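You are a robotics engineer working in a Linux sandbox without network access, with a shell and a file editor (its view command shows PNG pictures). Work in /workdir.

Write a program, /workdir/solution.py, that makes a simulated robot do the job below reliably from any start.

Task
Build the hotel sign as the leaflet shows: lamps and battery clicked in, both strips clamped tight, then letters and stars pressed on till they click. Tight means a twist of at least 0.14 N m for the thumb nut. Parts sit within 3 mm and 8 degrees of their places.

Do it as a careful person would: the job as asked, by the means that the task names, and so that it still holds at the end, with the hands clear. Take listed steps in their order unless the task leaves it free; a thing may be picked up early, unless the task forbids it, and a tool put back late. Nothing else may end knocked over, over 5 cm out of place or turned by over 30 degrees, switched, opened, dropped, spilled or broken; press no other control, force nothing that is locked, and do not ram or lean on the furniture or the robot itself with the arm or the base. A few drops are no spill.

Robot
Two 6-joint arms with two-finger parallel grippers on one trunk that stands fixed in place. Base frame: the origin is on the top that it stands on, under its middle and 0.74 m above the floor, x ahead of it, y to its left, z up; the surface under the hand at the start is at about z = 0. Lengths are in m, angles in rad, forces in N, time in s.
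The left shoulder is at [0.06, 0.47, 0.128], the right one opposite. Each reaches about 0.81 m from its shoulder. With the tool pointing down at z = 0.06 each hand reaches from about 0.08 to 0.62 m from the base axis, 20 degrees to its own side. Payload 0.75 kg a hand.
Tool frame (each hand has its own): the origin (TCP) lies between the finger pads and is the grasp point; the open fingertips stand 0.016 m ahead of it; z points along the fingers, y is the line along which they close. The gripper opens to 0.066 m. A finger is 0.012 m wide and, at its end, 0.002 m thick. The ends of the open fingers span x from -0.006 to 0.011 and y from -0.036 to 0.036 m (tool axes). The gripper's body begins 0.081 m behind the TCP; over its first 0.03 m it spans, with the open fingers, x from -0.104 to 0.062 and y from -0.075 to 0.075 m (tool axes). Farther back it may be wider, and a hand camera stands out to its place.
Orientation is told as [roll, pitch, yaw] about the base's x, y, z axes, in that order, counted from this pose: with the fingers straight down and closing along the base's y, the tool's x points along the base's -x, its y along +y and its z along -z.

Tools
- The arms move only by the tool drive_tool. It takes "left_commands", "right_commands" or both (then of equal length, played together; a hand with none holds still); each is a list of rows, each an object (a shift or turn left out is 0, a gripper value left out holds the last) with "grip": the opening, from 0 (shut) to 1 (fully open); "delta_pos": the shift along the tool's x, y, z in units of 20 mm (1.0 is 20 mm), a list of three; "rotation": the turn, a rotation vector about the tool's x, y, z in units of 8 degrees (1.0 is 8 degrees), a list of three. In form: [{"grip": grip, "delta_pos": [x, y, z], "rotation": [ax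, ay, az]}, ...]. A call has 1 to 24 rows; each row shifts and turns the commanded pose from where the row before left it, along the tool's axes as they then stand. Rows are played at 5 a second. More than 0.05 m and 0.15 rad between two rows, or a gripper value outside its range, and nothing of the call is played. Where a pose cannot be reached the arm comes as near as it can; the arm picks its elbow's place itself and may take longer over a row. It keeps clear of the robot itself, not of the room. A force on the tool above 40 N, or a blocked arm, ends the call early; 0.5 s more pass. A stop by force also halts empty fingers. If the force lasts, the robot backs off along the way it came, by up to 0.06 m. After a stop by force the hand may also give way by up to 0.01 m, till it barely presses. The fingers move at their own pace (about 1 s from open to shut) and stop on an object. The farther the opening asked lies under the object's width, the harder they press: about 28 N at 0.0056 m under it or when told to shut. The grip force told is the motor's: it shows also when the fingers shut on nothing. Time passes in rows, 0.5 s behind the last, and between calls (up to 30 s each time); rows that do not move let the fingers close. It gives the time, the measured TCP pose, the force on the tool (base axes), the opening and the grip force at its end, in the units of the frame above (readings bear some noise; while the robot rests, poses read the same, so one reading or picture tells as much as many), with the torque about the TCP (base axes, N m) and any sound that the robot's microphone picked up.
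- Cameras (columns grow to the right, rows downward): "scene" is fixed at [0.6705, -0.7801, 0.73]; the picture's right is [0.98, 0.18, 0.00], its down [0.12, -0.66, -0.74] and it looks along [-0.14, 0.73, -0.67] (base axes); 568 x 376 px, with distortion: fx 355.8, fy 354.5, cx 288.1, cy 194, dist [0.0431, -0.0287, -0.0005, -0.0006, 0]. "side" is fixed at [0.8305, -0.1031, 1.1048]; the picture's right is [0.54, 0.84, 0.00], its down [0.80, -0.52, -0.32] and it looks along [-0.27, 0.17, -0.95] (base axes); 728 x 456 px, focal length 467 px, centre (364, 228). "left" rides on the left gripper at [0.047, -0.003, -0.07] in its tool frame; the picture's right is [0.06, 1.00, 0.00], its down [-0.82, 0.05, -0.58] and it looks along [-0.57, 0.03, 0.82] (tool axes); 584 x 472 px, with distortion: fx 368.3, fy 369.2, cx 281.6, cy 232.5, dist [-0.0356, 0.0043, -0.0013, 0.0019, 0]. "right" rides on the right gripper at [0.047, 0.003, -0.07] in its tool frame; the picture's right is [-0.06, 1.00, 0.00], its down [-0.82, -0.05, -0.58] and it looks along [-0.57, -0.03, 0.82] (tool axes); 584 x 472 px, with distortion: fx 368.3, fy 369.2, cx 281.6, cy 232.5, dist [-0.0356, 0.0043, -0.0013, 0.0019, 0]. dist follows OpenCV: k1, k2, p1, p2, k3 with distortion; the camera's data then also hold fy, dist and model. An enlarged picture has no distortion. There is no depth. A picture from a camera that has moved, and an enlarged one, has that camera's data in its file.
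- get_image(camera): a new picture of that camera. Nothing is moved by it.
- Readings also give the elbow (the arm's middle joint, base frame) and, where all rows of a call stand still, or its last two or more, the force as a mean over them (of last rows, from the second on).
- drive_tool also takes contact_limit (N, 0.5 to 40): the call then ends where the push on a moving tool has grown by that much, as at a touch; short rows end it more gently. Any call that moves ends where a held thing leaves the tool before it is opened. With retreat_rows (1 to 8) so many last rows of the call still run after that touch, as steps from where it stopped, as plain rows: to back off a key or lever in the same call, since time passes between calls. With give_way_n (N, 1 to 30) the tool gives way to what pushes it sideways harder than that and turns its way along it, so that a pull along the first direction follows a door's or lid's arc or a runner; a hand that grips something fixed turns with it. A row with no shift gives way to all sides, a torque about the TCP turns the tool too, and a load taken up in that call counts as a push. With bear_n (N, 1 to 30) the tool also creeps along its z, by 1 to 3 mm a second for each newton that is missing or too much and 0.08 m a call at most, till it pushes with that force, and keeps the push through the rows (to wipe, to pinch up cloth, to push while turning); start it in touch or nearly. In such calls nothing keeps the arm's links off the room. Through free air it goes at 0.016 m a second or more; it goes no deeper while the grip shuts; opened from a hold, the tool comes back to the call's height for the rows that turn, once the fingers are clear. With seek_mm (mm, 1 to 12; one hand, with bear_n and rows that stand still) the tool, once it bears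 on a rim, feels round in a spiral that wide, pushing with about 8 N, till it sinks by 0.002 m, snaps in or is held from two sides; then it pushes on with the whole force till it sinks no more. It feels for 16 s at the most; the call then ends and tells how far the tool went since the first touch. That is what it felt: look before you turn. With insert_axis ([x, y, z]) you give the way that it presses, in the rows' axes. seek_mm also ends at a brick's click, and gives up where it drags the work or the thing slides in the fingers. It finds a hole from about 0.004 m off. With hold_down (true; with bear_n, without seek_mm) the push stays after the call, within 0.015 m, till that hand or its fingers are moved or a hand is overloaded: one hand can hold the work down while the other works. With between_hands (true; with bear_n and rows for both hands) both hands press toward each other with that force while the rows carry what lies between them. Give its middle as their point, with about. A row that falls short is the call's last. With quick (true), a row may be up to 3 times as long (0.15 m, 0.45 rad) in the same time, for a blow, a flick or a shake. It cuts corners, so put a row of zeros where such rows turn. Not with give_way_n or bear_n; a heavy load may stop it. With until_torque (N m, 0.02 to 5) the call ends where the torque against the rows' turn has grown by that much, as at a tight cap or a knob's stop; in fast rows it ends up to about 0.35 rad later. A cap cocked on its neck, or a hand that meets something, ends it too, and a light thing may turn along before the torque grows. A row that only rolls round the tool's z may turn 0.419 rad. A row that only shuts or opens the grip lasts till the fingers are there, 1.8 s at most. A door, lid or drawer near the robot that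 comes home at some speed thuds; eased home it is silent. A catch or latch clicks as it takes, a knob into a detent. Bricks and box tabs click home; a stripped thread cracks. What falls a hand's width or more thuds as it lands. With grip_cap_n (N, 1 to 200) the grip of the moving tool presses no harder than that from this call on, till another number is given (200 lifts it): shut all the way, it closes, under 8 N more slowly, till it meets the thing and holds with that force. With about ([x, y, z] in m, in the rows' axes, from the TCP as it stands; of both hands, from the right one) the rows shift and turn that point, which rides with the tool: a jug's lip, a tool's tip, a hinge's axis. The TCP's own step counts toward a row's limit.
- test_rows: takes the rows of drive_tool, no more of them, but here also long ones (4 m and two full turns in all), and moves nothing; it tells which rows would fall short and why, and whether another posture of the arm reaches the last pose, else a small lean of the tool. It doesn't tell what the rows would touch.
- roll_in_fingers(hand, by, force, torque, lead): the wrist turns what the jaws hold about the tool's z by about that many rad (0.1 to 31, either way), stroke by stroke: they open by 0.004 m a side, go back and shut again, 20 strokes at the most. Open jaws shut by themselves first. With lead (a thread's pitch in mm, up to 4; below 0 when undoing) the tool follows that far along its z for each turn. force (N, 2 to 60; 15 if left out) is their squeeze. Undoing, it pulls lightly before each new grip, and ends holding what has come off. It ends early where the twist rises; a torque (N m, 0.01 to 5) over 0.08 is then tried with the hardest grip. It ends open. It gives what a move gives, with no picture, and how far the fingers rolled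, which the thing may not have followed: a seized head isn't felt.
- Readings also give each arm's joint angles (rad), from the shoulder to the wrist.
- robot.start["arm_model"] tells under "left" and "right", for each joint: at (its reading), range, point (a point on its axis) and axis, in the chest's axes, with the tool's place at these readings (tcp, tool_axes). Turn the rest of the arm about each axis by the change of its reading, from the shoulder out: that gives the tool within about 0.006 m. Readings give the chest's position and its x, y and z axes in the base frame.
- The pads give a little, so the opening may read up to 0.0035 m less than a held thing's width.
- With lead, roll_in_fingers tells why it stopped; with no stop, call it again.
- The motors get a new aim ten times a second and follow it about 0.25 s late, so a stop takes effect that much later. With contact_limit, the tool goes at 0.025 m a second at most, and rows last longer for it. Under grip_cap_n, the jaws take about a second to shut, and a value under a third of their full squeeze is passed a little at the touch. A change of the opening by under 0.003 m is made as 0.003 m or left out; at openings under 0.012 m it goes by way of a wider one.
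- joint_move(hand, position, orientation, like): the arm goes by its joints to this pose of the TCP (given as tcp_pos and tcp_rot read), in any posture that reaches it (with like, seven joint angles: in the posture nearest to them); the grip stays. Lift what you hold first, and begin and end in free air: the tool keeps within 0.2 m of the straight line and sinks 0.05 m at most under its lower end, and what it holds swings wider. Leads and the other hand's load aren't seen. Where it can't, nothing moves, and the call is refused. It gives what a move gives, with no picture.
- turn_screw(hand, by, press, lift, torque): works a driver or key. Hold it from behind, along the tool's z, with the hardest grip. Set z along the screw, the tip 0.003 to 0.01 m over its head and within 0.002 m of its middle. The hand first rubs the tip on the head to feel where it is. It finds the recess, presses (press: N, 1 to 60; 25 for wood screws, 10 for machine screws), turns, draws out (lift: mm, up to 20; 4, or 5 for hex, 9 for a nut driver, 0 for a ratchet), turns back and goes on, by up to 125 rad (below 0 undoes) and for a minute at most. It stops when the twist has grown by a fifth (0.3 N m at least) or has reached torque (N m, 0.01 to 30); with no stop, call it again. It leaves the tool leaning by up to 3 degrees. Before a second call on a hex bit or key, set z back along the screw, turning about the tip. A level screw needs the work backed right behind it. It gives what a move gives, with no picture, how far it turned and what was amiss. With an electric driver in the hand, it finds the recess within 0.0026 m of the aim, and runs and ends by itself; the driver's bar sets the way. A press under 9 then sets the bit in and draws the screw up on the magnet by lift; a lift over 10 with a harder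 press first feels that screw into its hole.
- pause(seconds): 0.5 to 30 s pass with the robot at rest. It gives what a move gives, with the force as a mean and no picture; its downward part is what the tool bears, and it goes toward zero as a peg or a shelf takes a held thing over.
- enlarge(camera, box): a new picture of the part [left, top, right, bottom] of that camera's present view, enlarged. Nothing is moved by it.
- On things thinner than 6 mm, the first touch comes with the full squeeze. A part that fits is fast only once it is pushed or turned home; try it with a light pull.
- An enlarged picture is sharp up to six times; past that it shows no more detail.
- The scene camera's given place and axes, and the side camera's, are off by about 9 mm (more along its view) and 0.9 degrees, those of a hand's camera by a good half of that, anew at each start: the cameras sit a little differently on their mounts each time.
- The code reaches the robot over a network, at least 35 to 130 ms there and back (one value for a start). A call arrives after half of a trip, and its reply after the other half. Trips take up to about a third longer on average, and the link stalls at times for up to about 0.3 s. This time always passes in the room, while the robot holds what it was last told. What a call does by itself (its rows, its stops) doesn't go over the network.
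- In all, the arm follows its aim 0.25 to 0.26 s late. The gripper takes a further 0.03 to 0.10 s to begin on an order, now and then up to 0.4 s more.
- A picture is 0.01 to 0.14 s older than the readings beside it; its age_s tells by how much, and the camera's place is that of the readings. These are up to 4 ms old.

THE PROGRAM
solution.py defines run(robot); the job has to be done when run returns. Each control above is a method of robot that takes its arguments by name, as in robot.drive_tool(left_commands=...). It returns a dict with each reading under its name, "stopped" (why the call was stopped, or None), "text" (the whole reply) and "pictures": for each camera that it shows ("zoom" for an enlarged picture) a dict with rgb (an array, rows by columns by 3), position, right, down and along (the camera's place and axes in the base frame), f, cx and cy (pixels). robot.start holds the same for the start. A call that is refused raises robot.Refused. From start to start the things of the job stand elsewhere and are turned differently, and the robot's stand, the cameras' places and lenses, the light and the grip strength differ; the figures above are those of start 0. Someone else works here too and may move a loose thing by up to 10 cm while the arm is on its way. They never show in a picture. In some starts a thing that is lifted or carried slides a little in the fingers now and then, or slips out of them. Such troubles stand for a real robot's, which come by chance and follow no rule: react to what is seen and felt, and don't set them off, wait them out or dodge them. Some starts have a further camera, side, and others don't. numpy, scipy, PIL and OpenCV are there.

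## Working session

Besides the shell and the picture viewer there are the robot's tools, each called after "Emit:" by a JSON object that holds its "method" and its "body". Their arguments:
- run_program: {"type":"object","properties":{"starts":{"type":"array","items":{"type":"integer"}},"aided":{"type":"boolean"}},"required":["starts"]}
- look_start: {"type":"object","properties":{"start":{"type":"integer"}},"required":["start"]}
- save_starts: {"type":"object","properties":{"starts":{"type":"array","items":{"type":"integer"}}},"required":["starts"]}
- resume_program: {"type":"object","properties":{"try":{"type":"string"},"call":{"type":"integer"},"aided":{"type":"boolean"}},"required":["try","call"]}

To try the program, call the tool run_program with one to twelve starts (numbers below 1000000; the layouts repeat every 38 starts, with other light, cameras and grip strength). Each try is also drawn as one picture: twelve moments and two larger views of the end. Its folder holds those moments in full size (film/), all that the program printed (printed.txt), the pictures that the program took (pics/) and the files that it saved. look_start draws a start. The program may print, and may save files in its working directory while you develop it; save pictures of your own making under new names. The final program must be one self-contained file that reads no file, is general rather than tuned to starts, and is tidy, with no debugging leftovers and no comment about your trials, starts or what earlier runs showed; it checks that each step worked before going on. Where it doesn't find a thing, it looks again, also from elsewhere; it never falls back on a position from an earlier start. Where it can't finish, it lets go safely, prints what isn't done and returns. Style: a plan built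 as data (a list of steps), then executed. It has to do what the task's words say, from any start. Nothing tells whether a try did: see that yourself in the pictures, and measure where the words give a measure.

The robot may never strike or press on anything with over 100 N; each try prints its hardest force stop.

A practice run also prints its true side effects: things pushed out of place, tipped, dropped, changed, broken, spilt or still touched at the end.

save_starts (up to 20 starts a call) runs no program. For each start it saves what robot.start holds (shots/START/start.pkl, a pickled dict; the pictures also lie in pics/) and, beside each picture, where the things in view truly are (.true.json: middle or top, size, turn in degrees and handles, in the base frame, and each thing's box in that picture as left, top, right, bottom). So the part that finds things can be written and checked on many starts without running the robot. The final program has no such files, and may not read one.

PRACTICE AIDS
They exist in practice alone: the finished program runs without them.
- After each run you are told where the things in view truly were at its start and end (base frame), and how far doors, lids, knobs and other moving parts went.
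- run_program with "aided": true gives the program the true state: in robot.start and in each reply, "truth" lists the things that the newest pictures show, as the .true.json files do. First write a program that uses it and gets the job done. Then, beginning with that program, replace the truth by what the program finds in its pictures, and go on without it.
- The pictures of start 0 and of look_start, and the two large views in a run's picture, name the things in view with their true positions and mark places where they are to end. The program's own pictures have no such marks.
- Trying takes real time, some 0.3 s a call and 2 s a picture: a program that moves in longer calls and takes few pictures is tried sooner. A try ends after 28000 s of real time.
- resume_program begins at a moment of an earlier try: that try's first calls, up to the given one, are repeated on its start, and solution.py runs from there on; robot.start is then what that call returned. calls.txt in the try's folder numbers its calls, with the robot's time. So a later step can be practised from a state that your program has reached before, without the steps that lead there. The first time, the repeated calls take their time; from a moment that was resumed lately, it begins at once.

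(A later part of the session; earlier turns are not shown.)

```bash
cd /workdir && cat src/c_view.py src/f_world.py
```

```text
# ---------------------------------------------------------------- pictures

class Fit:
    """A pose found in a picture, its covariance, the share of the thing's edges that were in
    view, and the share of these that were found (support). Evidence also grows with their number."""

    def __init__(self, pose, cov, support=0.0, share=0.0, edges=0.0):
        self.pose, self.cov, self.support, self.share, self.edges = pose, cov, support, share, edges
        self.evidence = edges * (support - 0.35)


class View:
    """A picture without distortion, its camera's frame, and a mask of what may be used."""

    def __init__(self, picture, camera=None):
        rgb = np.ascontiguousarray(picture["rgb"])
        self.f = np.array([picture["f"], picture.get("fy", picture["f"])])
        self.c = np.array([picture["cx"], picture["cy"]])
        self.size = np.array(rgb.shape[1::-1])
        self.free = np.ones(rgb.shape[:2], np.uint8)
        if np.any(picture.get("dist", 0)):
            K = np.array([[self.f[0], 0, self.c[0]], [0, self.f[1], self.c[1]], [0, 0, 1]])
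            maps = cv2.initUndistortRectifyMap(K, np.array(picture["dist"], float), None, K,
                                               tuple(self.size), cv2.CV_32FC1)
            rgb = cv2.remap(rgb, *maps, cv2.INTER_CUBIC, borderMode=cv2.BORDER_REPLICATE)
            self.free = cv2.remap(self.free, *maps, cv2.INTER_NEAREST)
        self.free = cv2.erode(self.free, np.ones((5, 5)), borderValue=0)
        self.rgb = cv2.GaussianBlur(rgb.astype(np.float32), (0, 0), 0.7)
        self.camera, self.plans = self.told(picture) if camera is None else camera, {}

    @staticmethod
    def told(picture):
        u, _, v = np.linalg.svd(np.c_[picture["right"], picture["down"], picture["along"]])
        return frame(u @ v, picture["position"])

    def pixels(self, P, T=np.eye(4)):
        C = apply(inv(self.camera) @ T, P)
        return C[..., :2] / np.maximum(C[..., 2:], 0.004) * self.f + self.c

    def on_plane(self, uv, z):
        uv = np.asarray(uv, float)
        ray = np.concatenate([(uv - self.c) / self.f, np.ones(uv.shape[:-1] + (1,))], -1) @ self.camera[:3, :3].T
        return self.camera[:3, 3] + ray * ((z - self.camera[2, 3]) / np.minimum(ray[..., 2:], -0.02))

    def sample(self, uv, image=None):
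        image = self.rgb if image is None else image
        uv = np.asarray(uv, np.float32)
        out = cv2.remap(image, uv.reshape(len(uv), -1, 2), None, cv2.INTER_LINEAR, borderMode=cv2.BORDER_REPLICATE)
        return out.reshape(uv.shape[:-1] + image.shape[2:])

    def hide(self, hull):
        cv2.fillConvexPoly(self.free, np.round(hull).astype(np.int32), 0)
        cv2.polylines(self.free, [np.round(hull).astype(np.int32)], True, 0, 7)

    def usable(self, uv):
        ij = np.clip(np.round(uv).astype(int), 0, self.size - 1)
        return self.free[ij[..., 1], ij[..., 0]] > 0

    def edges(self, shape, T):
        """The edge points of a shape at pose T that show: place, pixel, inward normal,
        expected colour change, weight, and how a change of pose moves each along its normal."""
        M = inv(self.camera) @ T
        index, colour, weight = shape.seen_from(inv(M)[:3, 3])
        C = apply(M, shape.point[index])
        uv = self.pixels(shape.point[index], T)
        keep = (C[:, 2] > 0.02) & self.usable(uv)
        index, colour, weight, C, uv = index[keep], colour[keep], weight[keep], C[keep], uv[keep]
        P = shape.point[index]
        plane = unit(np.cross(C, shape.along[index] @ M[:3, :3].T))
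        outward = np.where(shape.printed[index, None], 0, shape.face[index]) + shape.other[index]
        plane *= -np.sign((plane * (outward @ M[:3, :3].T)).sum(1, keepdims=True) + 1e-12)
        normal = unit(plane[:, :2] / self.f)
        slope = normal * self.f
        pull = np.c_[slope, -(slope * C[:, :2]).sum(1) / C[:, 2]] / C[:, 2:] @ M[:3, :3]
        return P, uv, normal, colour, weight, np.c_[pull, np.cross(P, pull)]

    def response(self, uv, normal, colour, reach):
        """Strength of the expected edge at whole pixels up to reach along each normal."""
        steps = np.arange(-reach - 1, reach + 2)[None, :, None] * normal[:, None] + uv[:, None]
        aside = normal[:, None, ::-1] * [1, -1]
        profile = sum(self.sample(steps + k * aside) for k in (-1.2, 0, 1.2)) / 3
        change = (profile[:, 2:] - profile[:, :-2]) / 2
        signed = (change * colour[:, None]).sum(2)
        strength = np.where(colour.any(1)[:, None], signed, 0.75 * np.linalg.norm(change, axis=2))
        return np.maximum(strength, 0) * self.usable(steps[:, 1:-1])

    def match(self, uv, normal, colour, reach):
        """Distance along each normal to the likeliest edge, and how clear that edge is (0 to 1)."""
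        r = self.response(uv, normal, colour, math.ceil(reach) + 1)
        left, mid, right = r[:, :-2], r[:, 1:-1], r[:, 2:]
        where = np.arange(mid.shape[1]) - mid.shape[1] // 2
        where = where + np.clip(0.5 * (right - left) / np.maximum(2 * mid - left - right, 1e-6), -0.5, 0.5)
        merit = (mid >= left) * (mid >= right) * np.sqrt(mid) * np.exp(-0.9 * (where / reach) ** 2)
        best = (np.arange(len(r)), merit.argmax(1))
        return where[best], np.clip((mid[best] - 1.5) / 6, 0, 1) * (merit[best] > 0)

    def fit(self, shape, T, cov, reaches=(6, 4, 3, 2, 2), mean=None):
        """Refine the pose T of a shape by its edges; mean and cov tell what is known beforehand."""
        mean = T if mean is None else mean
        prior = np.linalg.inv(cov)
        for reach in reaches:
            _, uv, normal, colour, weight, J = self.edges(shape, T)
            if len(uv) < 12:
                return Fit(T, cov)
            gap, clear = self.match(uv, normal, colour, reach)
            away, d = offset(mean, T), np.zeros(6)
            for width in np.geomspace(reach, max(0.3 * reach, 0.6), 4):
                w = weight * clear / (1 + ((gap - J @ d) / width) ** 2) ** 2
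                info = J.T @ (J * w[:, None]) + prior
                d = np.linalg.solve(info, J.T @ (w * gap) - prior @ away)
            T = T @ nudge(d)
            found = clear * np.exp(-0.5 * ((gap - J @ d) / 1.0) ** 2)
        whole = shape.seen_from(apply(inv(T), self.camera[:3, 3]))[2].sum()
        edges = weight.sum()
        return Fit(T, np.linalg.inv(info), weight @ found / edges, edges / max(whole, 1), edges)

    def slide(self, shape, T, cov, tries=3000, keep=1):
        """The poses among many drawn from cov whose edges agree best with the picture."""
        _, uv, normal, colour, weight, J = self.edges(shape, T)
        if len(uv) < 12:
            return [T]
        pick = np.linspace(0, len(uv) - 1, min(len(uv), 400)).astype(int)
        uv, normal, colour, weight, J = uv[pick], normal[pick], colour[pick], weight[pick], J[pick]
        root = np.linalg.cholesky(cov)
        moves = (J @ root).astype(np.float32)
        scale = float(np.median(np.linalg.norm(moves, axis=1)))
        reach = int(np.clip(3.5 * scale, 6, 70))
        table = np.minimum(self.response(uv, normal, colour, reach), 14) * weight[:, None]
        table = np.pad(table, ((0, 0), (1, 1))).astype(np.float32)
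        rows, chance = np.arange(len(uv)) * table.shape[1], np.random.default_rng(1)
        pool, size = np.zeros((1, 6), np.float32), 1.2
        while True:
            blur = max(0.8, 0.22 * size * scale)
            soft = cv2.GaussianBlur(table, (2 * int(3 * blur) + 1, 1), blur) * math.sqrt(blur)
            drawn = pool[chance.integers(len(pool), size=tries)] + size * chance.standard_normal((tries, 6), np.float32)
            drawn = np.vstack([pool, drawn])
            cells = np.clip(np.rint(drawn @ moves.T).astype(np.int32) + reach + 1, 0, 2 * reach + 2)
            score = soft.ravel()[cells + rows].mean(1) - 0.01 * (drawn ** 2).sum(1)
            order, chosen = np.argsort(-score)[:300], []
            for k in order:
                if all(np.abs(moves @ (drawn[k] - c)).max() > 2 * blur + 1 for c in chosen):
                    chosen.append(drawn[k])
                    if len(chosen) == 8:
                        break
            pool, size, tries = np.array(chosen), size * 0.4, 1500
            if blur <= 0.8:
                return [T @ nudge(root @ c) for c in pool[:keep]]

    def track(self, shape, T, cov, keep=3):
        """The best fit of a shape that is known to lie within cov of the pose T."""
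        fits = [self.fit(shape, start, cov, (4, 3, 2, 2), T) for start in self.slide(shape, T, cov, keep=keep)]
        fits.append(self.fit(shape, T, cov))
        prior, most = np.linalg.inv(cov), max(1, *(fit.edges for fit in fits))

        def merit(fit):
            away = offset(T, fit.pose)
            return fit.evidence / most - 0.003 * away @ prior @ away

        if shape.high[0] > 0.1:
            best = max(fits, key=merit).pose
            fits += [self.fit(shape, best @ flat(x * MM, 0), cov, (3, 2, 2), T) for x in (-3, 3)]
        return max(fits, key=merit)


class Plan:
    """A picture as seen square onto a plane, for finding outlines that lie in or near that plane."""

    LEVELS, PAD = 5, 60

    def __init__(self, view, plane, area, cell):
        coarse = stack(*every(np.arange(area[0], area[1], 0.01), np.arange(area[2], area[3], 0.01)), 0.0)
        seen = coarse[view.usable(view.pixels(coarse, plane))]
        self.plane, self.cell, self.maps, self.empty = plane, cell, {}, len(seen) < 20
        if not self.empty:
            self.corner = seen.min(0) - (0.01, 0.01, 0)
            xs, ys = (np.arange(self.corner[k], seen[:, k].max() + 0.01, cell) for k in (0, 1))
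            uv = view.pixels(stack(xs[None], ys[:, None], 0.0), plane)
            seen = view.usable(uv)
            size = np.median(np.linalg.norm(np.diff(uv, axis=0), axis=2)[seen[1:]])
            image = view.sample(uv, cv2.GaussianBlur(view.rgb, (0, 0), 0.35 * size))
            inner = cv2.erode(seen.astype(np.float32), np.ones((3, 3)))[..., None]
            self.slopes = [cv2.Sobel(image, cv2.CV_32F, 1 - k, k, scale=0.125) * inner for k in (0, 1)]

    def strengths(self, colour):
        """How clear an edge is near each cell, for 24 directions of its inward normal."""
        if colour not in self.maps:
            self.maps[colour] = []
            if any(colour):
                gx, gy = (cv2.transform(g, np.float32([colour])) for g in self.slopes)
            else:
                xx, xy, yy = (0.56 * (self.slopes[i] * self.slopes[j]).sum(2) for i, j in ((0, 0), (0, 1), (1, 1)))
            for angle in np.arange(24) * TURN / 24:
                c, s = math.cos(angle), math.sin(angle)
                if any(colour):
                    across, along = c * gx + s * gy, np.abs(c * gy - s * gx)
                else:
                    square = c * c * xx + 2 * c * s * xy + s * s * yy
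                    across, along = np.sqrt(np.abs(square)), np.sqrt(np.abs(xx + yy - square))
                clear = np.sqrt(np.clip((across - 1.2 * along - 2) / 20, 0, 1))
                clear = cv2.convertScaleAbs(clear + cv2.dilate(clear, np.ones((3, 3))), alpha=self.LEVELS / 2)
                self.maps[colour].append(np.pad(clear, self.PAD))
        return self.maps[colour]

    def search(self, shape, height, yaws, count, points):
        """Scores and poses of the best places for a shape whose level at this height is the plane."""
        if self.empty:
            return []
        index = np.flatnonzero(shape.face[:, 2] > 0.9)
        total = np.cumsum(shape.weight[index])
        index = index[np.searchsorted(total, (np.arange(points) + 0.5) / points * total[-1])]
        size, whole = self.slopes[0].shape[:2], points * self.LEVELS
        self.maps = {colour: self.strengths(colour) for colour in set(map(tuple, shape.colour[index]))}
        maps = [self.maps[tuple(colour)] for colour in shape.colour[index]]
        middle = np.r_[(shape.point.min(0) + shape.point.max(0))[:2] / 2, 0]
        best, turned = np.zeros(size, np.min_scalar_type(whole)), np.zeros(size, np.float32)
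        for yaw in yaws:
            cells = np.rint((shape.point[index] - middle) @ rz(yaw).T / self.cell).astype(int)
            inward = -shape.other[index] @ rz(yaw).T
            sectors = np.rint(np.arctan2(inward[:, 1], inward[:, 0]) / TURN * 24).astype(int) % 24
            score = np.zeros_like(best)
            for (j, i, _), sector, strength in zip(cells.clip(-self.PAD, self.PAD) + self.PAD, sectors, maps):
                score += strength[sector][i:i + size[0], j:j + size[1]]
            turned[score > best] = yaw
            best = np.maximum(best, score)
        best = cv2.GaussianBlur(best.astype(np.float32), (3, 3), 0.4) / whole
        peaks = np.argwhere(best >= np.maximum(cv2.dilate(best, np.ones((9, 9))), 0.1))
        peaks = sorted(map(tuple, peaks), key=lambda k: -best[k])[:count]
        return [(best[i, j], self.plane @ flat(*(self.corner[:2] + np.array([j, i]) * self.cell), -height,
                                               float(turned[i, j])) @ frame(p=-middle)) for i, j in peaks]


# ---------------------------------------------------------------- what stands where

AREA = (0.10, 0.80, -0.72, 0.68)
COUNT = {"case": 1, "leaflet": 1, "board": 2, "star strip": 1, "letter strip": 1, "bar": 2,
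         "battery": 1, "nut": 2, "lamp": 4, **dict.fromkeys("HOTEL", 1), "star": 3}
SYMMETRY = {"board": 2, "bar": 2, "battery": 2, "lamp": 2, "H": 2, "O": 2, "star": 5, "nut": 6}
FURNITURE = ("case", "leaflet", "board")
MARGINS = (1, 2, 4, 7, 11, 14)
LEVEL = spread((3, 3, 1.5), (0.7, 0.7, 4))
TILTED = spread((2, 2, 3), (12, 12, 4))
TOPPLED = 50 * DEG


def leaning(x, y, yaw):
    """The frame of the leaflet with the middle of its lower edge at x, y."""
    return flat(x, y, 3 * MM, yaw) @ frame(rz(TURN / 4) @ rx(60 * DEG))


def level(T, z=None):
    return flat(*T[:2, 3], T[2, 3] if z is None else z, yaw_of(T))


class Thing:
    def __init__(self, kind, pose):
        self.kind, self.pose, self.origin, self.shape, self.misses = kind, pose, pose, SHAPES[kind], 0

    @property
    def middle(self):
        return apply(self.pose, UP * self.shape.top / 2)

    def hull(self, view):
        return cv2.convexHull(view.pixels(self.shape.point, self.pose).astype(np.float32))


class Relief:
    """The height of everything on the table, on a grid of 1 mm, widened by each of the margins."""

    STEP = 0.25 * MM

    def __init__(self, things):
        self.corner = np.array(AREA[::2])
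        size = np.round((np.array(AREA[1::2]) - self.corner) / MM).astype(int)
        height = np.zeros(size[::-1], np.float32)
        for thing in things:
            T, shape = thing.pose, thing.shape
            if tilt_of(T) < 5 * DEG:
                M = np.c_[T[:2, :2] * shape.CELL, T[:2, :2] @ shape.corner + T[:2, 3] - self.corner] / MM
                layer = cv2.warpAffine(shape.height, M, tuple(size), flags=cv2.INTER_NEAREST, borderValue=-1)
                np.maximum(height, layer + np.float32(T[2, 3]), out=height)
            elif thing.kind != "leaflet":
                P = apply(T, shape.point)
                hull = cv2.convexHull(np.round((P[:, :2] - self.corner) / MM).astype(np.int32))
                np.maximum(height, cv2.fillConvexPoly(np.zeros_like(height), hull, P[:, 2].max()), out=height)
        height = cv2.convertScaleAbs(height, alpha=1 / self.STEP)
        self.maps = np.array([height] + [cv2.dilate(height, disc(r)) for r in MARGINS])
        self.leaflets = [inv(t.pose) for t in things if t.kind == "leaflet"]

    def height(self, P, margin=-1):
        j, i = np.moveaxis(np.round((P[..., :2] - self.corner) / MM).astype(int), -1, 0)
        return self.STEP * self.maps[margin + 1, i.clip(0, self.maps.shape[1] - 1), j.clip(0, self.maps.shape[2] - 1)]

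    def from_leaflet(self, P):
        gap = np.full(P.shape[:-1], np.inf)
        for T in self.leaflets:
            local = apply(T, P)
            gap = np.minimum(gap, np.linalg.norm(local - local.clip((-0.21, 0, -0.01), (0.21, 0.297, 0)), axis=-1))
        return gap

    def gaps(self, hand, T, opening):
        """How far the gripper stays above the table's things, with three margins, and how far
        gripper and arm stay from the leaflet."""
        points, finger, margin = GRIPPER
        P = apply(T, points) + finger * (T[:, :3, 1] * np.reshape(opening, (-1, 1)) / 2)[:, None]
        bottom = P[..., 2] - np.take(MARGINS, margin) * 0.4 * MM
        over = [(bottom - self.height(P, np.minimum(margin + k, 5))).min(-1) for k in range(3)]
        middles, radii = hand.spheres(hand.ik(T))
        beside = np.minimum(self.from_leaflet(P).min(-1) - 5 * MM, (self.from_leaflet(middles) - radii).min(-1))
        return over, beside

    def cost(self, hand, T, opening, wary=6 * MM):
        """How awkward each of these poses of the tool is; infinite where it can't be taken."""
        shape = T.shape[:-2]
        T, opening = T.reshape(-1, 4, 4), np.broadcast_to(opening, shape).ravel()
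        cost = hand.strain(T)
        reached = np.flatnonzero(np.isfinite(cost))
        for part in (reached[i:i + 300] for i in range(0, len(reached), 300)):
            over, beside = self.gaps(hand, T[part], opening[part])
            extra = 0.5 * (over[1] < -MM) + 0.3 * (over[2] < -MM) + 40 * np.maximum(wary + 0.015 - beside, 0)
            cost[part] += np.where((over[0] < -MM) | (beside < wary), np.inf, extra)
        return cost.reshape(shape)


class World:
    def __init__(self):
        self.things, self.built, self.reliefs = [], [], {}

    def of(self, kind):
        return [t for t in self.things if t.kind == kind]

    def build(self, built):
        """Note which parts are on the case, each with its seat."""
        self.built, shape = built, case_shape()
        for kind, seat in built:
            shape.add(SHAPES[kind], seat)
        self.of("case")[0].shape = shape.done()

    def mark_tray(self):
        """The board that the strips lie on has rails."""
        for board in self.of("board"):
            for strip in self.of("star strip"):
                x, y, _ = apply(inv(board.pose), strip.pose[:3, 3])
                if abs(x) < 0.15 and abs(y) < 0.125 and board.shape is not TRAY:
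                    board.shape, board.pose = TRAY, board.pose @ flat(0, 0, 0, math.pi * (y > 0))

    def relief(self, *without):
        things = [t for t in self.things if t not in without]
        key = tuple((t.shape, t.pose.round(3).tobytes()) for t in things)
        relief = self.reliefs.pop(key, None) or Relief(things)
        self.reliefs = dict(list(self.reliefs.items())[-3:] + [(key, relief)])
        return relief

    def ground(self):
        return self.relief(*(t for t in self.things if t.kind not in FURNITURE))

    def floor(self, kind, T):
        """The height at which a thing of this kind comes to lie at T."""
        if kind in FURNITURE:
            return 0.0
        P = apply(T, SHAPES[kind].point)
        return float(np.percentile(self.ground().height(P if kind in RAILED else (P + 3 * T[:3, 3]) / 4), 97))

    def settle(self, view, kind, T, cov):
        """Fit a loose thing that is near T as one that lies level, or else tilted or on its side."""
        shape = SHAPES[kind]
        if kind == "leaflet":
            return view.track(shape, T, cov + spread(2, 1))
        pivot, eye = flat(0, 0, -shape.top), view.camera[:3, 3]
        ray = apply(T, UP * shape.top / 2) + UP * shape.top / 2 - eye
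        rest = level(T)
        for _ in range(2):
            z = self.floor(kind, rest)
            rest = flat(*(eye + ray * (z + shape.top - eye[2]) / ray[2])[:2], z, yaw_of(T))
        fit = view.track(shape, rest, cov + carry(LEVEL, pivot), 2)
        tilted = 5 * DEG < tilt_of(T) < TOPPLED
        if kind in FURNITURE + RAILED[:2] or not 0.25 * (not tilted) <= fit.support < 0.9:
            return fit
        others = []
        if tilted or fit.support < 0.7 or self.uneven(kind, fit.pose):
            others += [view.track(shape, S, cov + carry(TILTED, pivot), 3) for S in [fit.pose] + [T] * tilted]
        if kind in ("lamp", "battery"):
            for k in (-1, 1):
                roll = frame(rx(k * TURN / 4), (0, k * shape.top / 2, shape.high[1]))
                others.append(view.track(shape, level(fit.pose, z) @ roll, carry(cov + LEVEL + spread(2, 0), roll), 3))
        others = [f for f in others if f.evidence > 1.15 * fit.evidence and tilt_of(f.pose) > 5 * DEG and f.pose[2, 3] > -5 * MM]
        return max(others, key=lambda f: f.support + 0.04 * f.pose[:3, 2] @ T[:3, 2], default=fit)

    def uneven(self, kind, T):
        """Whether there is an edge or another thing here that a thing could be propped on."""
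        size = norm(SHAPES[kind].high)
        others = (t for t in self.things if t.kind not in FURNITURE)
        beside = any(0.012 < norm(t.pose[:2, 3] - T[:2, 3]) < size + min(norm(t.shape.high), 0.03) for t in others)
        return beside or np.ptp(self.ground().height(apply(T, SHAPES[kind].point * 1.4))) > 2 * MM

    def guesses(self, view, kind, shape=None):
        """Places in a picture where a thing of this kind may be, each with a score."""
        shape, fold = shape or SHAPES[kind], SYMMETRY.get(kind, 1)
        if kind == "leaflet":
            plans = (Plan(view, leaning(x, 0, a * DEG), (-0.6, 0.6, -0.15, 0.4), 4 * MM)
                     for x, a in zip(*every((0.26, 0.29, 0.32, 0.35, 0.38), (-14, 0, 14))))
            found = [g for plan in plans for g in plan.search(shape, 0, np.arange(-9, 10, 3) * DEG, 1, 100)]
            return [(s, leaning(*(T[:3, 3] - T[:3, 1] * (T[2, 3] - 3 * MM) / T[2, 1])[:2], yaw_of(T) - TURN / 4))
                    for s, T in sorted(found, key=lambda g: -g[0])[:3]]
        radius = norm(shape.high - shape.low) / 2
        cell = 1.5 * MM if radius < 0.1 else 4 * MM
        z, height = {"case": (14 * MM, 14 * MM), "board": (6 * MM, 6 * MM)}.get(kind, (19 * MM, shape.top))
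        if (z, cell) not in view.plans:
            view.plans[z, cell] = Plan(view, flat(0, 0, z), AREA, cell)
        count = math.ceil(TURN / fold * radius / (2.5 * cell))
        return view.plans[z, cell].search(shape, height, np.arange(count) * TURN / fold / count, 8,
                                          50 if radius < 0.1 else 110)

    def find(self, views, wanted, doubt=spread(0, 0), anywhere=False):
        """Look in these pictures for so many more things of each kind, and note them."""
        guesses = []
        for view in views:
            guesses += [(score, kind, view, T) for kind in wanted if wanted[kind] > 0 for score, T in self.guesses(view, kind)
                        if score > 0.3 and not self.taken(view, kind, T, anywhere)]
            view.plans.clear()
        fits, tried = [], dict.fromkeys(wanted, 0)
        for score, kind, view, T in sorted(guesses, key=lambda g: -g[0]):
            if tried[kind] < 4 + 3 * wanted[kind]:
                tried[kind] += 1
                fit = self.settle(view, kind, T, doubt)
                if kind == "case":
                    fit = max(fit, self.settle(view, kind, fit.pose @ flat(0, 0, 0, math.pi), doubt), key=lambda f: f.support)
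                whole = fit.share > 0.3 if kind in FURNITURE else fit.share > 0.6 and fit.pose[2, 3] > -8 * MM
                if fit.support > 0.6 and whole:
                    fits.append((fit.support * min(fit.share, 1) ** 0.35 * fit.evidence ** 0.15, kind, view, fit))
        wanted, found = dict(wanted), []
        for _, kind, view, fit in sorted(fits, key=lambda f: -f[0]):
            if wanted[kind] > 0 and not self.taken(view, kind, fit.pose, anywhere):
                wanted[kind] -= 1
                found.append(Thing(kind, fit.pose))
                self.things.append(found[-1])
                found[-1].fit = fit
        return found

    def check(self, view):
        """Correct the loose things that a picture shows, and forget those that it should show but doesn't."""
        for thing in [t for t in self.things if t.kind not in ("case", "leaflet")]:
            if view.usable(view.pixels(thing.shape.point, thing.pose)).mean() > (0.4 if thing.kind == "board" else 0.8):
                fit = self.settle(view, thing.kind, thing.pose, spread(2, 2))
                if fit.support > 0.55:
                    thing.pose = fit.pose
                else:
                    self.things.remove(thing)

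    def taken(self, view, kind, T, anywhere):
        """Whether something known already shows where this thing would be."""
        uv = tuple(view.pixels(UP * SHAPES[kind].top, T))
        if kind in ("case", "leaflet"):
            return False
        if kind == "board":
            return any(norm(t.pose[:3, 3] - T[:3, 3]) < 0.25 for t in self.things if t.kind in ("board", "case"))
        others = [t for t in self.things if t.kind != "board" and not (anywhere and t.kind == "case")]
        others += [Thing(kind, case.pose @ seat) for case in self.of("case") for like, seat in self.built if like == kind]
        return any(cv2.pointPolygonTest(t.hull(view), uv, True) > -4 for t in others)
```

```bash
cd /workdir && cat src/g_scout.py exp/dbg.py; cat mk.sh tmp/ed.py; ls runs
```

```text
# ---------------------------------------------------------------- getting about and looking round

class Trouble(Exception):
    """Something did not go as it should; the step may be tried again."""


class OutOfReach(Trouble):
    """The case has to stand elsewhere for this step."""


CLEAR = 0.075
LOOKOUTS = ((0.52, 0.30, 0.42), (0.60, 0.18, 0.30), (0.60, 0.40, 0.30), (0.40, 0.38, 0.30), (0.40, 0.14, 0.30))


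class Scout:
    """Moves the hands through free air and keeps the picture of the world up to date."""

    def __init__(self, robot):
        self.robot, self.world = robot, World()
        self.hands = self.left, self.right = Hand(robot, "left"), Hand(robot, "right")
        self.calibration = Calibration(self.hands)
        self.expected = dict(COUNT)

    @property
    def case(self):
        return self.world.of("case")[0]

    def missing(self, *kinds):
        return {kind: self.expected[kind] - len(self.world.of(kind)) for kind in kinds or self.expected}

    # moving

    def headroom(self, hand, path):
        """The least room that a hand and its load have along a path of joint angles."""
        relief = self.world.relief(hand.load)
        q = np.vstack([np.linspace(a, b, 4 + int(14 * np.abs(b - a).max())) for a, b in zip(path, path[1:])])
        T = hand.fk(q + hand.error)
        over, beside = relief.gaps(hand, T, hand.width)
        room = np.minimum(over[2] - 0.012, beside - 0.006)
        if hand.load:
            P = apply(T @ hand.hold, hand.load.shape.point[::7])
            room = np.minimum(room, np.minimum(P[..., 2] - relief.height(P, 5), relief.from_leaflet(P)).min(-1) - 0.012)
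        return room.min() - min(room[0], room[-1], 0)

    def travel(self, hand, T):
        """Take a hand to T by its joints, raising the arm on the way as far as is needed."""
        for other in self.hands:
            if other is not hand:
                self.park(other)
        self.swing(hand, T)

    def swing(self, hand, T):
        self.rise(hand)
        start, goal, paths = hand.q, hand.joints_for(T), []
        for lift in (0, 0.08, 0.16, 0.3, 0.5):
            up = np.array([0, -lift, 0, 0, 0, 0])
            paths += [[start, goal]] if not lift else [[start, goal + up, goal], [start, start + up, goal],
                                                        [start, start + up, goal + up, goal]]
        for q in max(paths, key=lambda path: min(self.headroom(hand, path), -1e-4))[1:]:
            hand.jump(np.clip(q, LOW, HIGH) + hand.lag.mean(0))
        hand.parked = False
        if hand.reply["stopped"] and norm(hand.q - goal) > 0.1:
            raise Trouble("the arm was stopped on its way")

    def rise(self, hand, height=CLEAR):
        start, way = hand.pose, height - hand.tip[2]
        if way > 0.008:
            hand.glide(above(start, min(way, 0.03)), above(start, way))

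    def park(self, hand):
        if not hand.parked:
            self.swing(hand, tool_at((0.37, 0.45 * hand.side, 0.22), hand.side * -0.3))
            hand.parked = True

    # looking

    def viewpoint(self, hand, point, distance, slant=0.0, heading=None):
        """A pose from which the hand's camera has this point in its view."""
        yaw, lean, far = every(np.arange(24) * 15 * DEG, np.arange(-15, 41, 5) * DEG, (1, 1.2, 1.5))
        T = tool_at((0, 0, 0), yaw, lean)
        camera = T @ hand.mount
        ray = camera[:, :3, :3] @ unit(np.array([0, -0.1, 1]))
        T = shifted(T, np.asarray(point) - (distance * far)[:, None] * ray - camera[:, :3, 3])
        cost = 3 * np.abs(np.arccos(-ray[:, 2]) - slant) + 4 * (far - 1) + 0.2 * np.abs(hand.ik(T) - hand.q).max(1)
        cost += 0.4 * self.world.relief().cost(hand, T, OPEN, 0.025)
        cost += np.where(apply(T, TIP[None])[:, 0, 2] < CLEAR, np.inf, 0)
        if heading is not None:
            cost += 2 * np.abs(wrap(yaw - heading))
        return T[cost.argmin()] if np.isfinite(cost.min()) else None

    def peek(self, hand, point, distance, slant=0.0, heading=None):
        """Go and take a picture of a point; a list with that picture, or an empty one."""
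        T = self.viewpoint(hand, point, distance, slant, heading)
        if T is None:
            return []
        self.travel(hand, T)
        hand.spread()
        return [hand.look()]

    def see_case(self, hand, view, doubt=spread((3, 3, 0.5), (0.3, 0.3, 1)), touched=True, anew=True):
        """Find the case in a picture, anew if it has been moved, and learn from it."""
        case = self.case
        unsure = self.calibration.unsure(hand, case.pose)
        fit = view.track(case.shape, case.pose, doubt + unsure)
        if anew and fit.support < 0.62:
            starts = [case.pose] + [T for _, T in self.world.guesses(view, case.kind, case.shape)[:3]]
            starts += [T @ flat(0, 0, 0, math.pi) for T in starts[1:]]
            wide = spread((8, 8, 1), (0.3, 0.3, 3)) + unsure
            other = max((view.track(case.shape, level(T, 0), wide) for T in starts), key=lambda f: f.support * f.share ** 0.3)
            fit = other if other.support > max(fit.support + 0.08, 0.6) else fit
        if fit.support < 0.5:
            return None
        seen = self.calibration.learn(hand, view, fit, touched)
        case.pose = level(seen, 0)
        return seen

    def calibrate(self, hand):
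        heading = math.atan2(*(self.case.pose[:3, 3] - hand.shoulder)[1::-1])
        seen = 0
        for distance, slant, turn in ((0.25, 30, 0.9), (0.22, 45, 0), (0.25, 30, -0.9), (0.3, 15, 1.6), (0.3, 15, -1.6)):
            if seen < 3:
                for view in self.peek(hand, self.case.pose[:3, 3], distance, slant * DEG, heading + turn * hand.side):
                    seen += self.see_case(hand, view, touched=False) is not None
        if seen < 2:
            raise Trouble(f"the {hand.name} hand's camera can't make out the case")

    def find_case(self):
        for hand in (self.right, self.left):
            for y in (-0.04, -0.16, 0.08):
                for view in self.peek(hand, (0.52, y, 0), 0.36, 20 * DEG):
                    if self.world.find([view], {"case": 1}, spread((5, 5, 8), (4, 4, 0))):
                        return self.see_case(hand, view, spread(8, 3))
        raise Trouble("the case is nowhere to be seen")

    def find_leaflet(self, hand):
        """The arms pass close over the leaflet's corners, so its place has to be known well."""
        world = self.world
        rough = world.of("leaflet")
        middle = np.mean([apply(t.pose, (0, 0.06, 0)) for t in rough], 0)
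        for shift in (0, 0.12, -0.12):
            views = self.peek(hand, middle + (0, shift, 0), 0.36, 15 * DEG)
            if world.find(views, {"leaflet": 1}, spread((10, 4, 4), 1.5)):
                world.things = [t for t in world.things if t not in rough]
                return

    def find_all(self, views, anywhere=False):
        world = self.world
        world.find(views, self.missing("board"), spread((3, 3, 1), 1))
        world.find(views, self.missing(*RAILED[:2]), spread((3, 3, 8), 0), anywhere)
        world.mark_tray()
        world.find(views, {kind: n for kind, n in self.missing().items() if kind not in FURNITURE}, anywhere=anywhere)

    def nearer(self, point):
        return min(self.hands, key=lambda hand: norm(point - hand.shoulder))

    def hunt(self, kind, near, tries):
        """Look for a missing thing from ever more places, beginning with those near a point."""
        places = [np.r_[near[:2], 0]] + list(stack(*every((0.3, 0.42, 0.54, 0.66), np.arange(-0.54, 0.55, 0.12)), 0))
        for k, place in enumerate(sorted(places, key=lambda p: norm(p - places[0]))[:tries]):
            if self.missing(kind)[kind] > 0:
                self.find_all(self.peek(self.nearer(place), place, 0.25, 15 * DEG * (k % 2)), anywhere=tries > 12)

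    def home(self, kind):
        """The middle of the board on which a kind is handed out."""
        tray = kind in RAILED + ("battery", "nut")
        boards = [t.pose[:3, 3] for t in self.world.of("board") if (t.shape is TRAY) == tray]
        return boards[0] if boards else self.case.pose[:3, 3]

    def survey(self):
        world = self.world
        if not world.find([View(self.robot.start["pictures"]["scene"])], {"leaflet": 1}, spread((12, 8, 8), 2)):
            world.things += [Thing("leaflet", leaning(x, y, 0)) for x in (0.29, 0.35) for y in (-0.17, 0.17)]
        self.find_case()
        for hand in (self.right, self.left):
            self.calibrate(hand)
            if hand is self.right:
                self.find_leaflet(hand)
            self.find_all([view for x, y, distance in LOOKOUTS
                           for view in self.peek(hand, (x, y * hand.side, 0), distance)])
        for kind in self.expected:
            if kind not in FURNITURE:
                self.hunt(kind, self.home(kind), 10)


import time, pickle, resource
_LOG=open('log.txt','w',buffering=1)
np.set_printoptions(precision=1,suppress=True,linewidth=220)
def log(*a): print(*a,file=_LOG)
def six(d): return np.r_[d[:3]/MM,d[3:]/DEG]
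def p4(T): return np.r_[T[:3,3]/MM,yaw_of(T)/DEG,tilt_of(T)/DEG]
def ints(a): return np.round(a).astype(int)
def lean_of(T): return round(math.acos(np.clip(-T[2,2],-1,1))/DEG*(1 if T[2,0]>=0 else -1))
_CALLS=[0]; _DEPTH=[0]
def _note(s,tag,r,q0):
    n=s.name
    extra=[(k,v) for k,v in r.items() if not k.startswith(('left','right','chest','time','text','stopped','pictures','truth','stops so'))]
    log('    ',n[0],tag,'#%d'%_CALLS[0],'t',r['time'],'tip',s.tip*1000,'dq',ints((s.q-q0)*1000),'lag',ints((s.aim-s.q)*1000),'F',s.force,'Mz',r[n+'_moment'][2],'w %.1f'%(s.width*1000),r[n+'_gripper_force'],r['stopped'] or '',extra or '')
def _wrap(name):
    f=getattr(Hand,name)
    def g(s,*a,**k):
        q0=s.q; _DEPTH[0]+=1
        try: r=f(s,*a,**k)
        finally: _DEPTH[0]-=1
        if not _DEPTH[0]: _note(s,name,s.reply,q0)
        return r
    setattr(Hand,name,g)
for _n in ('jump','play','glide','inch','bear','roll','grip'): _wrap(_n)
_N=[0]; _LAST=[]
def shot(v,items,tag,keep=False):
    im=np.clip(v.rgb,0,255).astype(np.uint8)[:,:,::-1].copy()
    free=v.free; v.free=getattr(v,'free0',free)
    _N[0]+=1
    pickle.dump(dict(png=cv2.imencode('.png',im)[1],f=v.f,c=v.c,free=cv2.imencode('.png',v.free)[1],camera=v.camera,poses=[T for _,T in items],built=_B[0].world.built if _B else []),open(f'v{_N[0]:03d}_{tag}.pkl','wb'))
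    for shape,T in items:
        _,uv,n,col,w,J=v.edges(shape,T)
        if not len(uv): continue
        gap,clear=v.match(uv,n,col,2)
        for p,g,c in zip(uv,gap,clear):
            x,y=p.round().astype(int)
            cv2.rectangle(im,(x,y),(x,y),(0,255,0) if abs(g)<1 and c>0.4 else (255,0,255),-1)
    v.free=free
    cv2.imwrite(f'v{_N[0]:03d}_{tag}.jpg',im,[1,90]); return 'v%03d'%_N[0]
def dump(sc,name='world.pkl'):
    pickle.dump(dict(things=[(t.kind,t.pose,t.shape is TRAY) for t in sc.world.things],state=sc.calibration.state),open(name,'wb'))
def after(cls,name):
    def deco(h):
        f=getattr(cls,name)
        def g(s,*a,**k):
            try: r=f(s,*a,**k)
            except Trouble as e:
                if not hasattr(e,'seen'):
                    e.seen=1; log('!!! TROUBLE in',name,e,shot(_LAST[0],[(t.shape,t.pose) for t in _B[0].world.things],'trouble') if _LAST else '')
                raise
            h(s,r,*a,**k); return r
        setattr(cls,name,g)
    return deco
_B=[]; _FIT=[]
@after(Hand,'look')
def _(s,v): _LAST[:]=[v]; v.free0=v.free.copy()
@after(View,'track')
def _(s,f,*a,**k): _FIT[:]=[f]
@after(World,'settle')
def _(s,f,*a,**k): _FIT[:]=[f]
@after(World,'find')
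def _(s,out,views,wanted,*a,**k):
    if any(n>0 for n in wanted.values()): log('  find',{k:n for k,n in wanted.items() if n>0},' | '.join('%s %.2f/%.2f %s'%(o.kind,o.fit.support,o.fit.share,ints(p4(o.pose))) for o in out))
@after(Scout,'find_all')
def _(s,r,views,**k): log('  shots',*[shot(v,[(t.shape,t.pose) for t in s.world.things],'survey') for v in views])
_CS=['']
@after(Scout,'see_case')
def _(s,T,h,v,*a,**k):
    _CS[0]='case %.2f %s'%(_FIT[0].support,None if T is None else p4(T))
    if T is None or not h.load and k.get('anew',True): log('  ',_CS[0],'err',h.error/DEG,shot(v,[(s.case.shape,s.case.pose if T is None else T)],'case'))
@after(Scout,'survey')
def _(s,r): dump(s)
@after(Planner,'route')
def _(s,r,thing,seat): log('  route',thing.kind,ints(p4(thing.pose)),r[0] and (r[0].name,'lean',lean_of(r[1]),'open',round(r[2]*1000),'tip',ints(apply(inv(thing.pose)@r[1],TIP)*1000).tolist(),'elbow %.2f'%r[0].ik(r[1])[2]))
@after(Planner,'onward')
def _(s,r,hand,thing,holds,*a):
    if len(holds)==1: log('  onward %.1f'%r[0],r[2] is not None and (ints(p4(r[2])).tolist(),'SEAT' if r[3] is not None else 'REST','lean',lean_of(r[2]@holds[0]),'elbow %.2f'%hand.ik(r[2]@holds[0])[2]),'tip',apply(holds[0],TIP)*1000,'firm',firmness(thing.kind,holds))
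@after(Planner,'case_drag')
def _(s,r,*a): log('  DRAG',ints(p4(s.case.pose)),r and ('->',ints(p4(r[3][-1])).tolist(),r[0].name,ints(apply(r[1],TIP)*1000).tolist(),'lean',lean_of(r[1]),len(r[3])))
@after(Builder,'see_thing')
def _(s,r,hand,thing): log('  thing %.2f'%_FIT[0].support,p4(thing.pose),'change',six(r),shot(_LAST[0],[(thing.shape,thing.pose)],'thing'))
@after(Builder,'see_load')
def _(s,v,hand,doubt=None):
    if doubt is not None: log('  load %.2f'%hand.support,'K',hand.hold[:3,3]*1000,shot(v,[(hand.load.shape,hand.load.pose)],'load'))
@after(Builder,'sight')
def _(s,T,hand,seat,anew=False):
    P=hand.pose@hand.hold
    log('  sight %.2f rel'%hand.support,six(offset(T,P)),'K',hand.hold[:3,3]*1000,_CS[0],shot(_LAST[0],[(hand.load.shape,P),(s.case.shape,T@inv(seat))],'sight'))
@after(Builder,'over_nut')
def _(s,r,hand,*a): log('  nut height %.1f'%(r[1]*1000),'miss',(r[0][:3,3]+UP*4*MM-apply(hand.pose,UP*TIP[2]))*1000,_CS[0],shot(_LAST[0],[(s.case.shape,r[0]@inv(a[0]))],'nut'))
@after(Builder,'keep')
def _(s,r,thing,seat): log('  KEPT',thing.kind,p4(seat),shot(_LAST[0],[(s.case.shape,s.case.pose)],'kept'))
for _n in ('pick','put','fetch','enter','click','lay','tighten','bring','drag','recover'): after(Builder,_n)(lambda *a,**k:None)
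class _Counted:
    def __init__(s,r): s.r=r; s.start=r.start; s.Refused=r.Refused
    def __getattr__(s,n):
        f=getattr(s.r,n)
        def g(*a,**k):
            try: out=f(*a,**k)
            except s.Refused as e: log('!!! REFUSED',n,e); raise
            _CALLS[0]+=1; return out
        return g
def _save(b,k):
    r=b.robot; rel=b.world.reliefs; b.world.reliefs={}; b.robot=None
    for h in b.hands: h.robot=None
    st=dict(things=[(t.kind,t.pose,t.shape is TRAY,t.misses) for t in b.world.things],built=b.world.built,expected=b.expected,cal=(b.calibration.state,b.calibration.doubt,[b.calibration.last[h] for h in b.hands]),
        hands=[{k:v for k,v in h.__dict__.items() if k not in('reply','error')} for h in b.hands],step=k,calls=_CALLS[0])
    pickle.dump(st,open(f'step{k:02d}.pkl','wb')); b.robot=r; b.world.reliefs=rel
    for h in b.hands: h.robot=r
def _restore(robot,f):
    st=pickle.load(open(f,'rb')); b=Builder.__new__(Builder); b.robot=robot; b.world=World(); b.scene=np.zeros(3); b.expected=st['expected']
    for k,T,tr,m in st['things']:
        t=Thing(k,T); t.misses=m; b.world.things.append(t)
        if tr: t.shape=TRAY
    b.world.build(st['built']); hs=[]
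    for d in st['hands']:
        h=Hand.__new__(Hand); h.__dict__.update(d); h.robot=robot; h.reply=dict(stopped=None); hs.append(h)
    b.hands=b.left,b.right=tuple(hs); c=b.calibration=Calibration(b.hands); c.state[:]=st['cal'][0]; c.doubt=st['cal'][1]; c.known=True; c.last=dict(zip(hs,st['cal'][2]))
    b.ease={h:Ease(h,b.world.of('leaflet')) for h in b.hands}
    _CALLS[0]=st['calls']; return b,st['step']
RESUME=None; STOP=99; TRIES=3
def run(robot):
    robot=_Counted(robot); plan=make_plan()
    b,k0=_restore(robot,RESUME) if RESUME else (Builder(robot),0)
    _B[:]=[b]
    for k,step in list(enumerate(plan))[k0:STOP]:
        if k: _save(b,k)
        log('STEP',k,step.title,'call',_CALLS[0],'t',max(h.reply.get('time',0) for h in b.hands),'cpu %.0f MB %.0f'%(time.process_time(),resource.getrusage(resource.RUSAGE_SELF).ru_maxrss/1024))
        if not perform(b,step,TRIES): print('FAILED at',k,step.title); log('FAILED'); return
    log('DONE'); print('DONE')
#!/bin/bash
cd /workdir; cat src/[a-m]_*.py exp/dbg.py "$@" > solution.py; python3 -m py_compile solution.py
def sub(f,old,new,n=1):
    f='/workdir/src/'+f if '/' not in f else f
    s=open(f).read(); assert s.count(old)>=1,(f,old); open(f,'w').write(s.replace(old,new) if n==0 else s.replace(old,new,n))
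def between(f,a,b,new):
    f='/workdir/src/'+f if '/' not in f else f
    s=open(f).read(); i=s.index(a); j=s.index(b,i) if b else len(s); open(f,'w').write(s[:i]+new+s[j:])
003_start1
004_start1
005_start3
006_start25
006_start3
006_start32
007_start3
008_start12
008_start20
008_start3
008_start7
009_start3
010_start37
011_start37
012_start37
013_start11
013_start37
014_start37
015_start3
016_start0
016_start13
016_start14
016_start19
016_start21
016_start24
016_start25
016_start27
016_start31
016_start35
016_start36
016_start8
017_start30
017_start8
018_start0
018_start1
018_start12
018_start15
018_start19
018_start2
018_start22
018_start24
018_start27
018_start3
018_start31
018_start9
019_start27
019_start3
019_start37
020_start37
021_start1
021_start27
021_start3
021_start5
```

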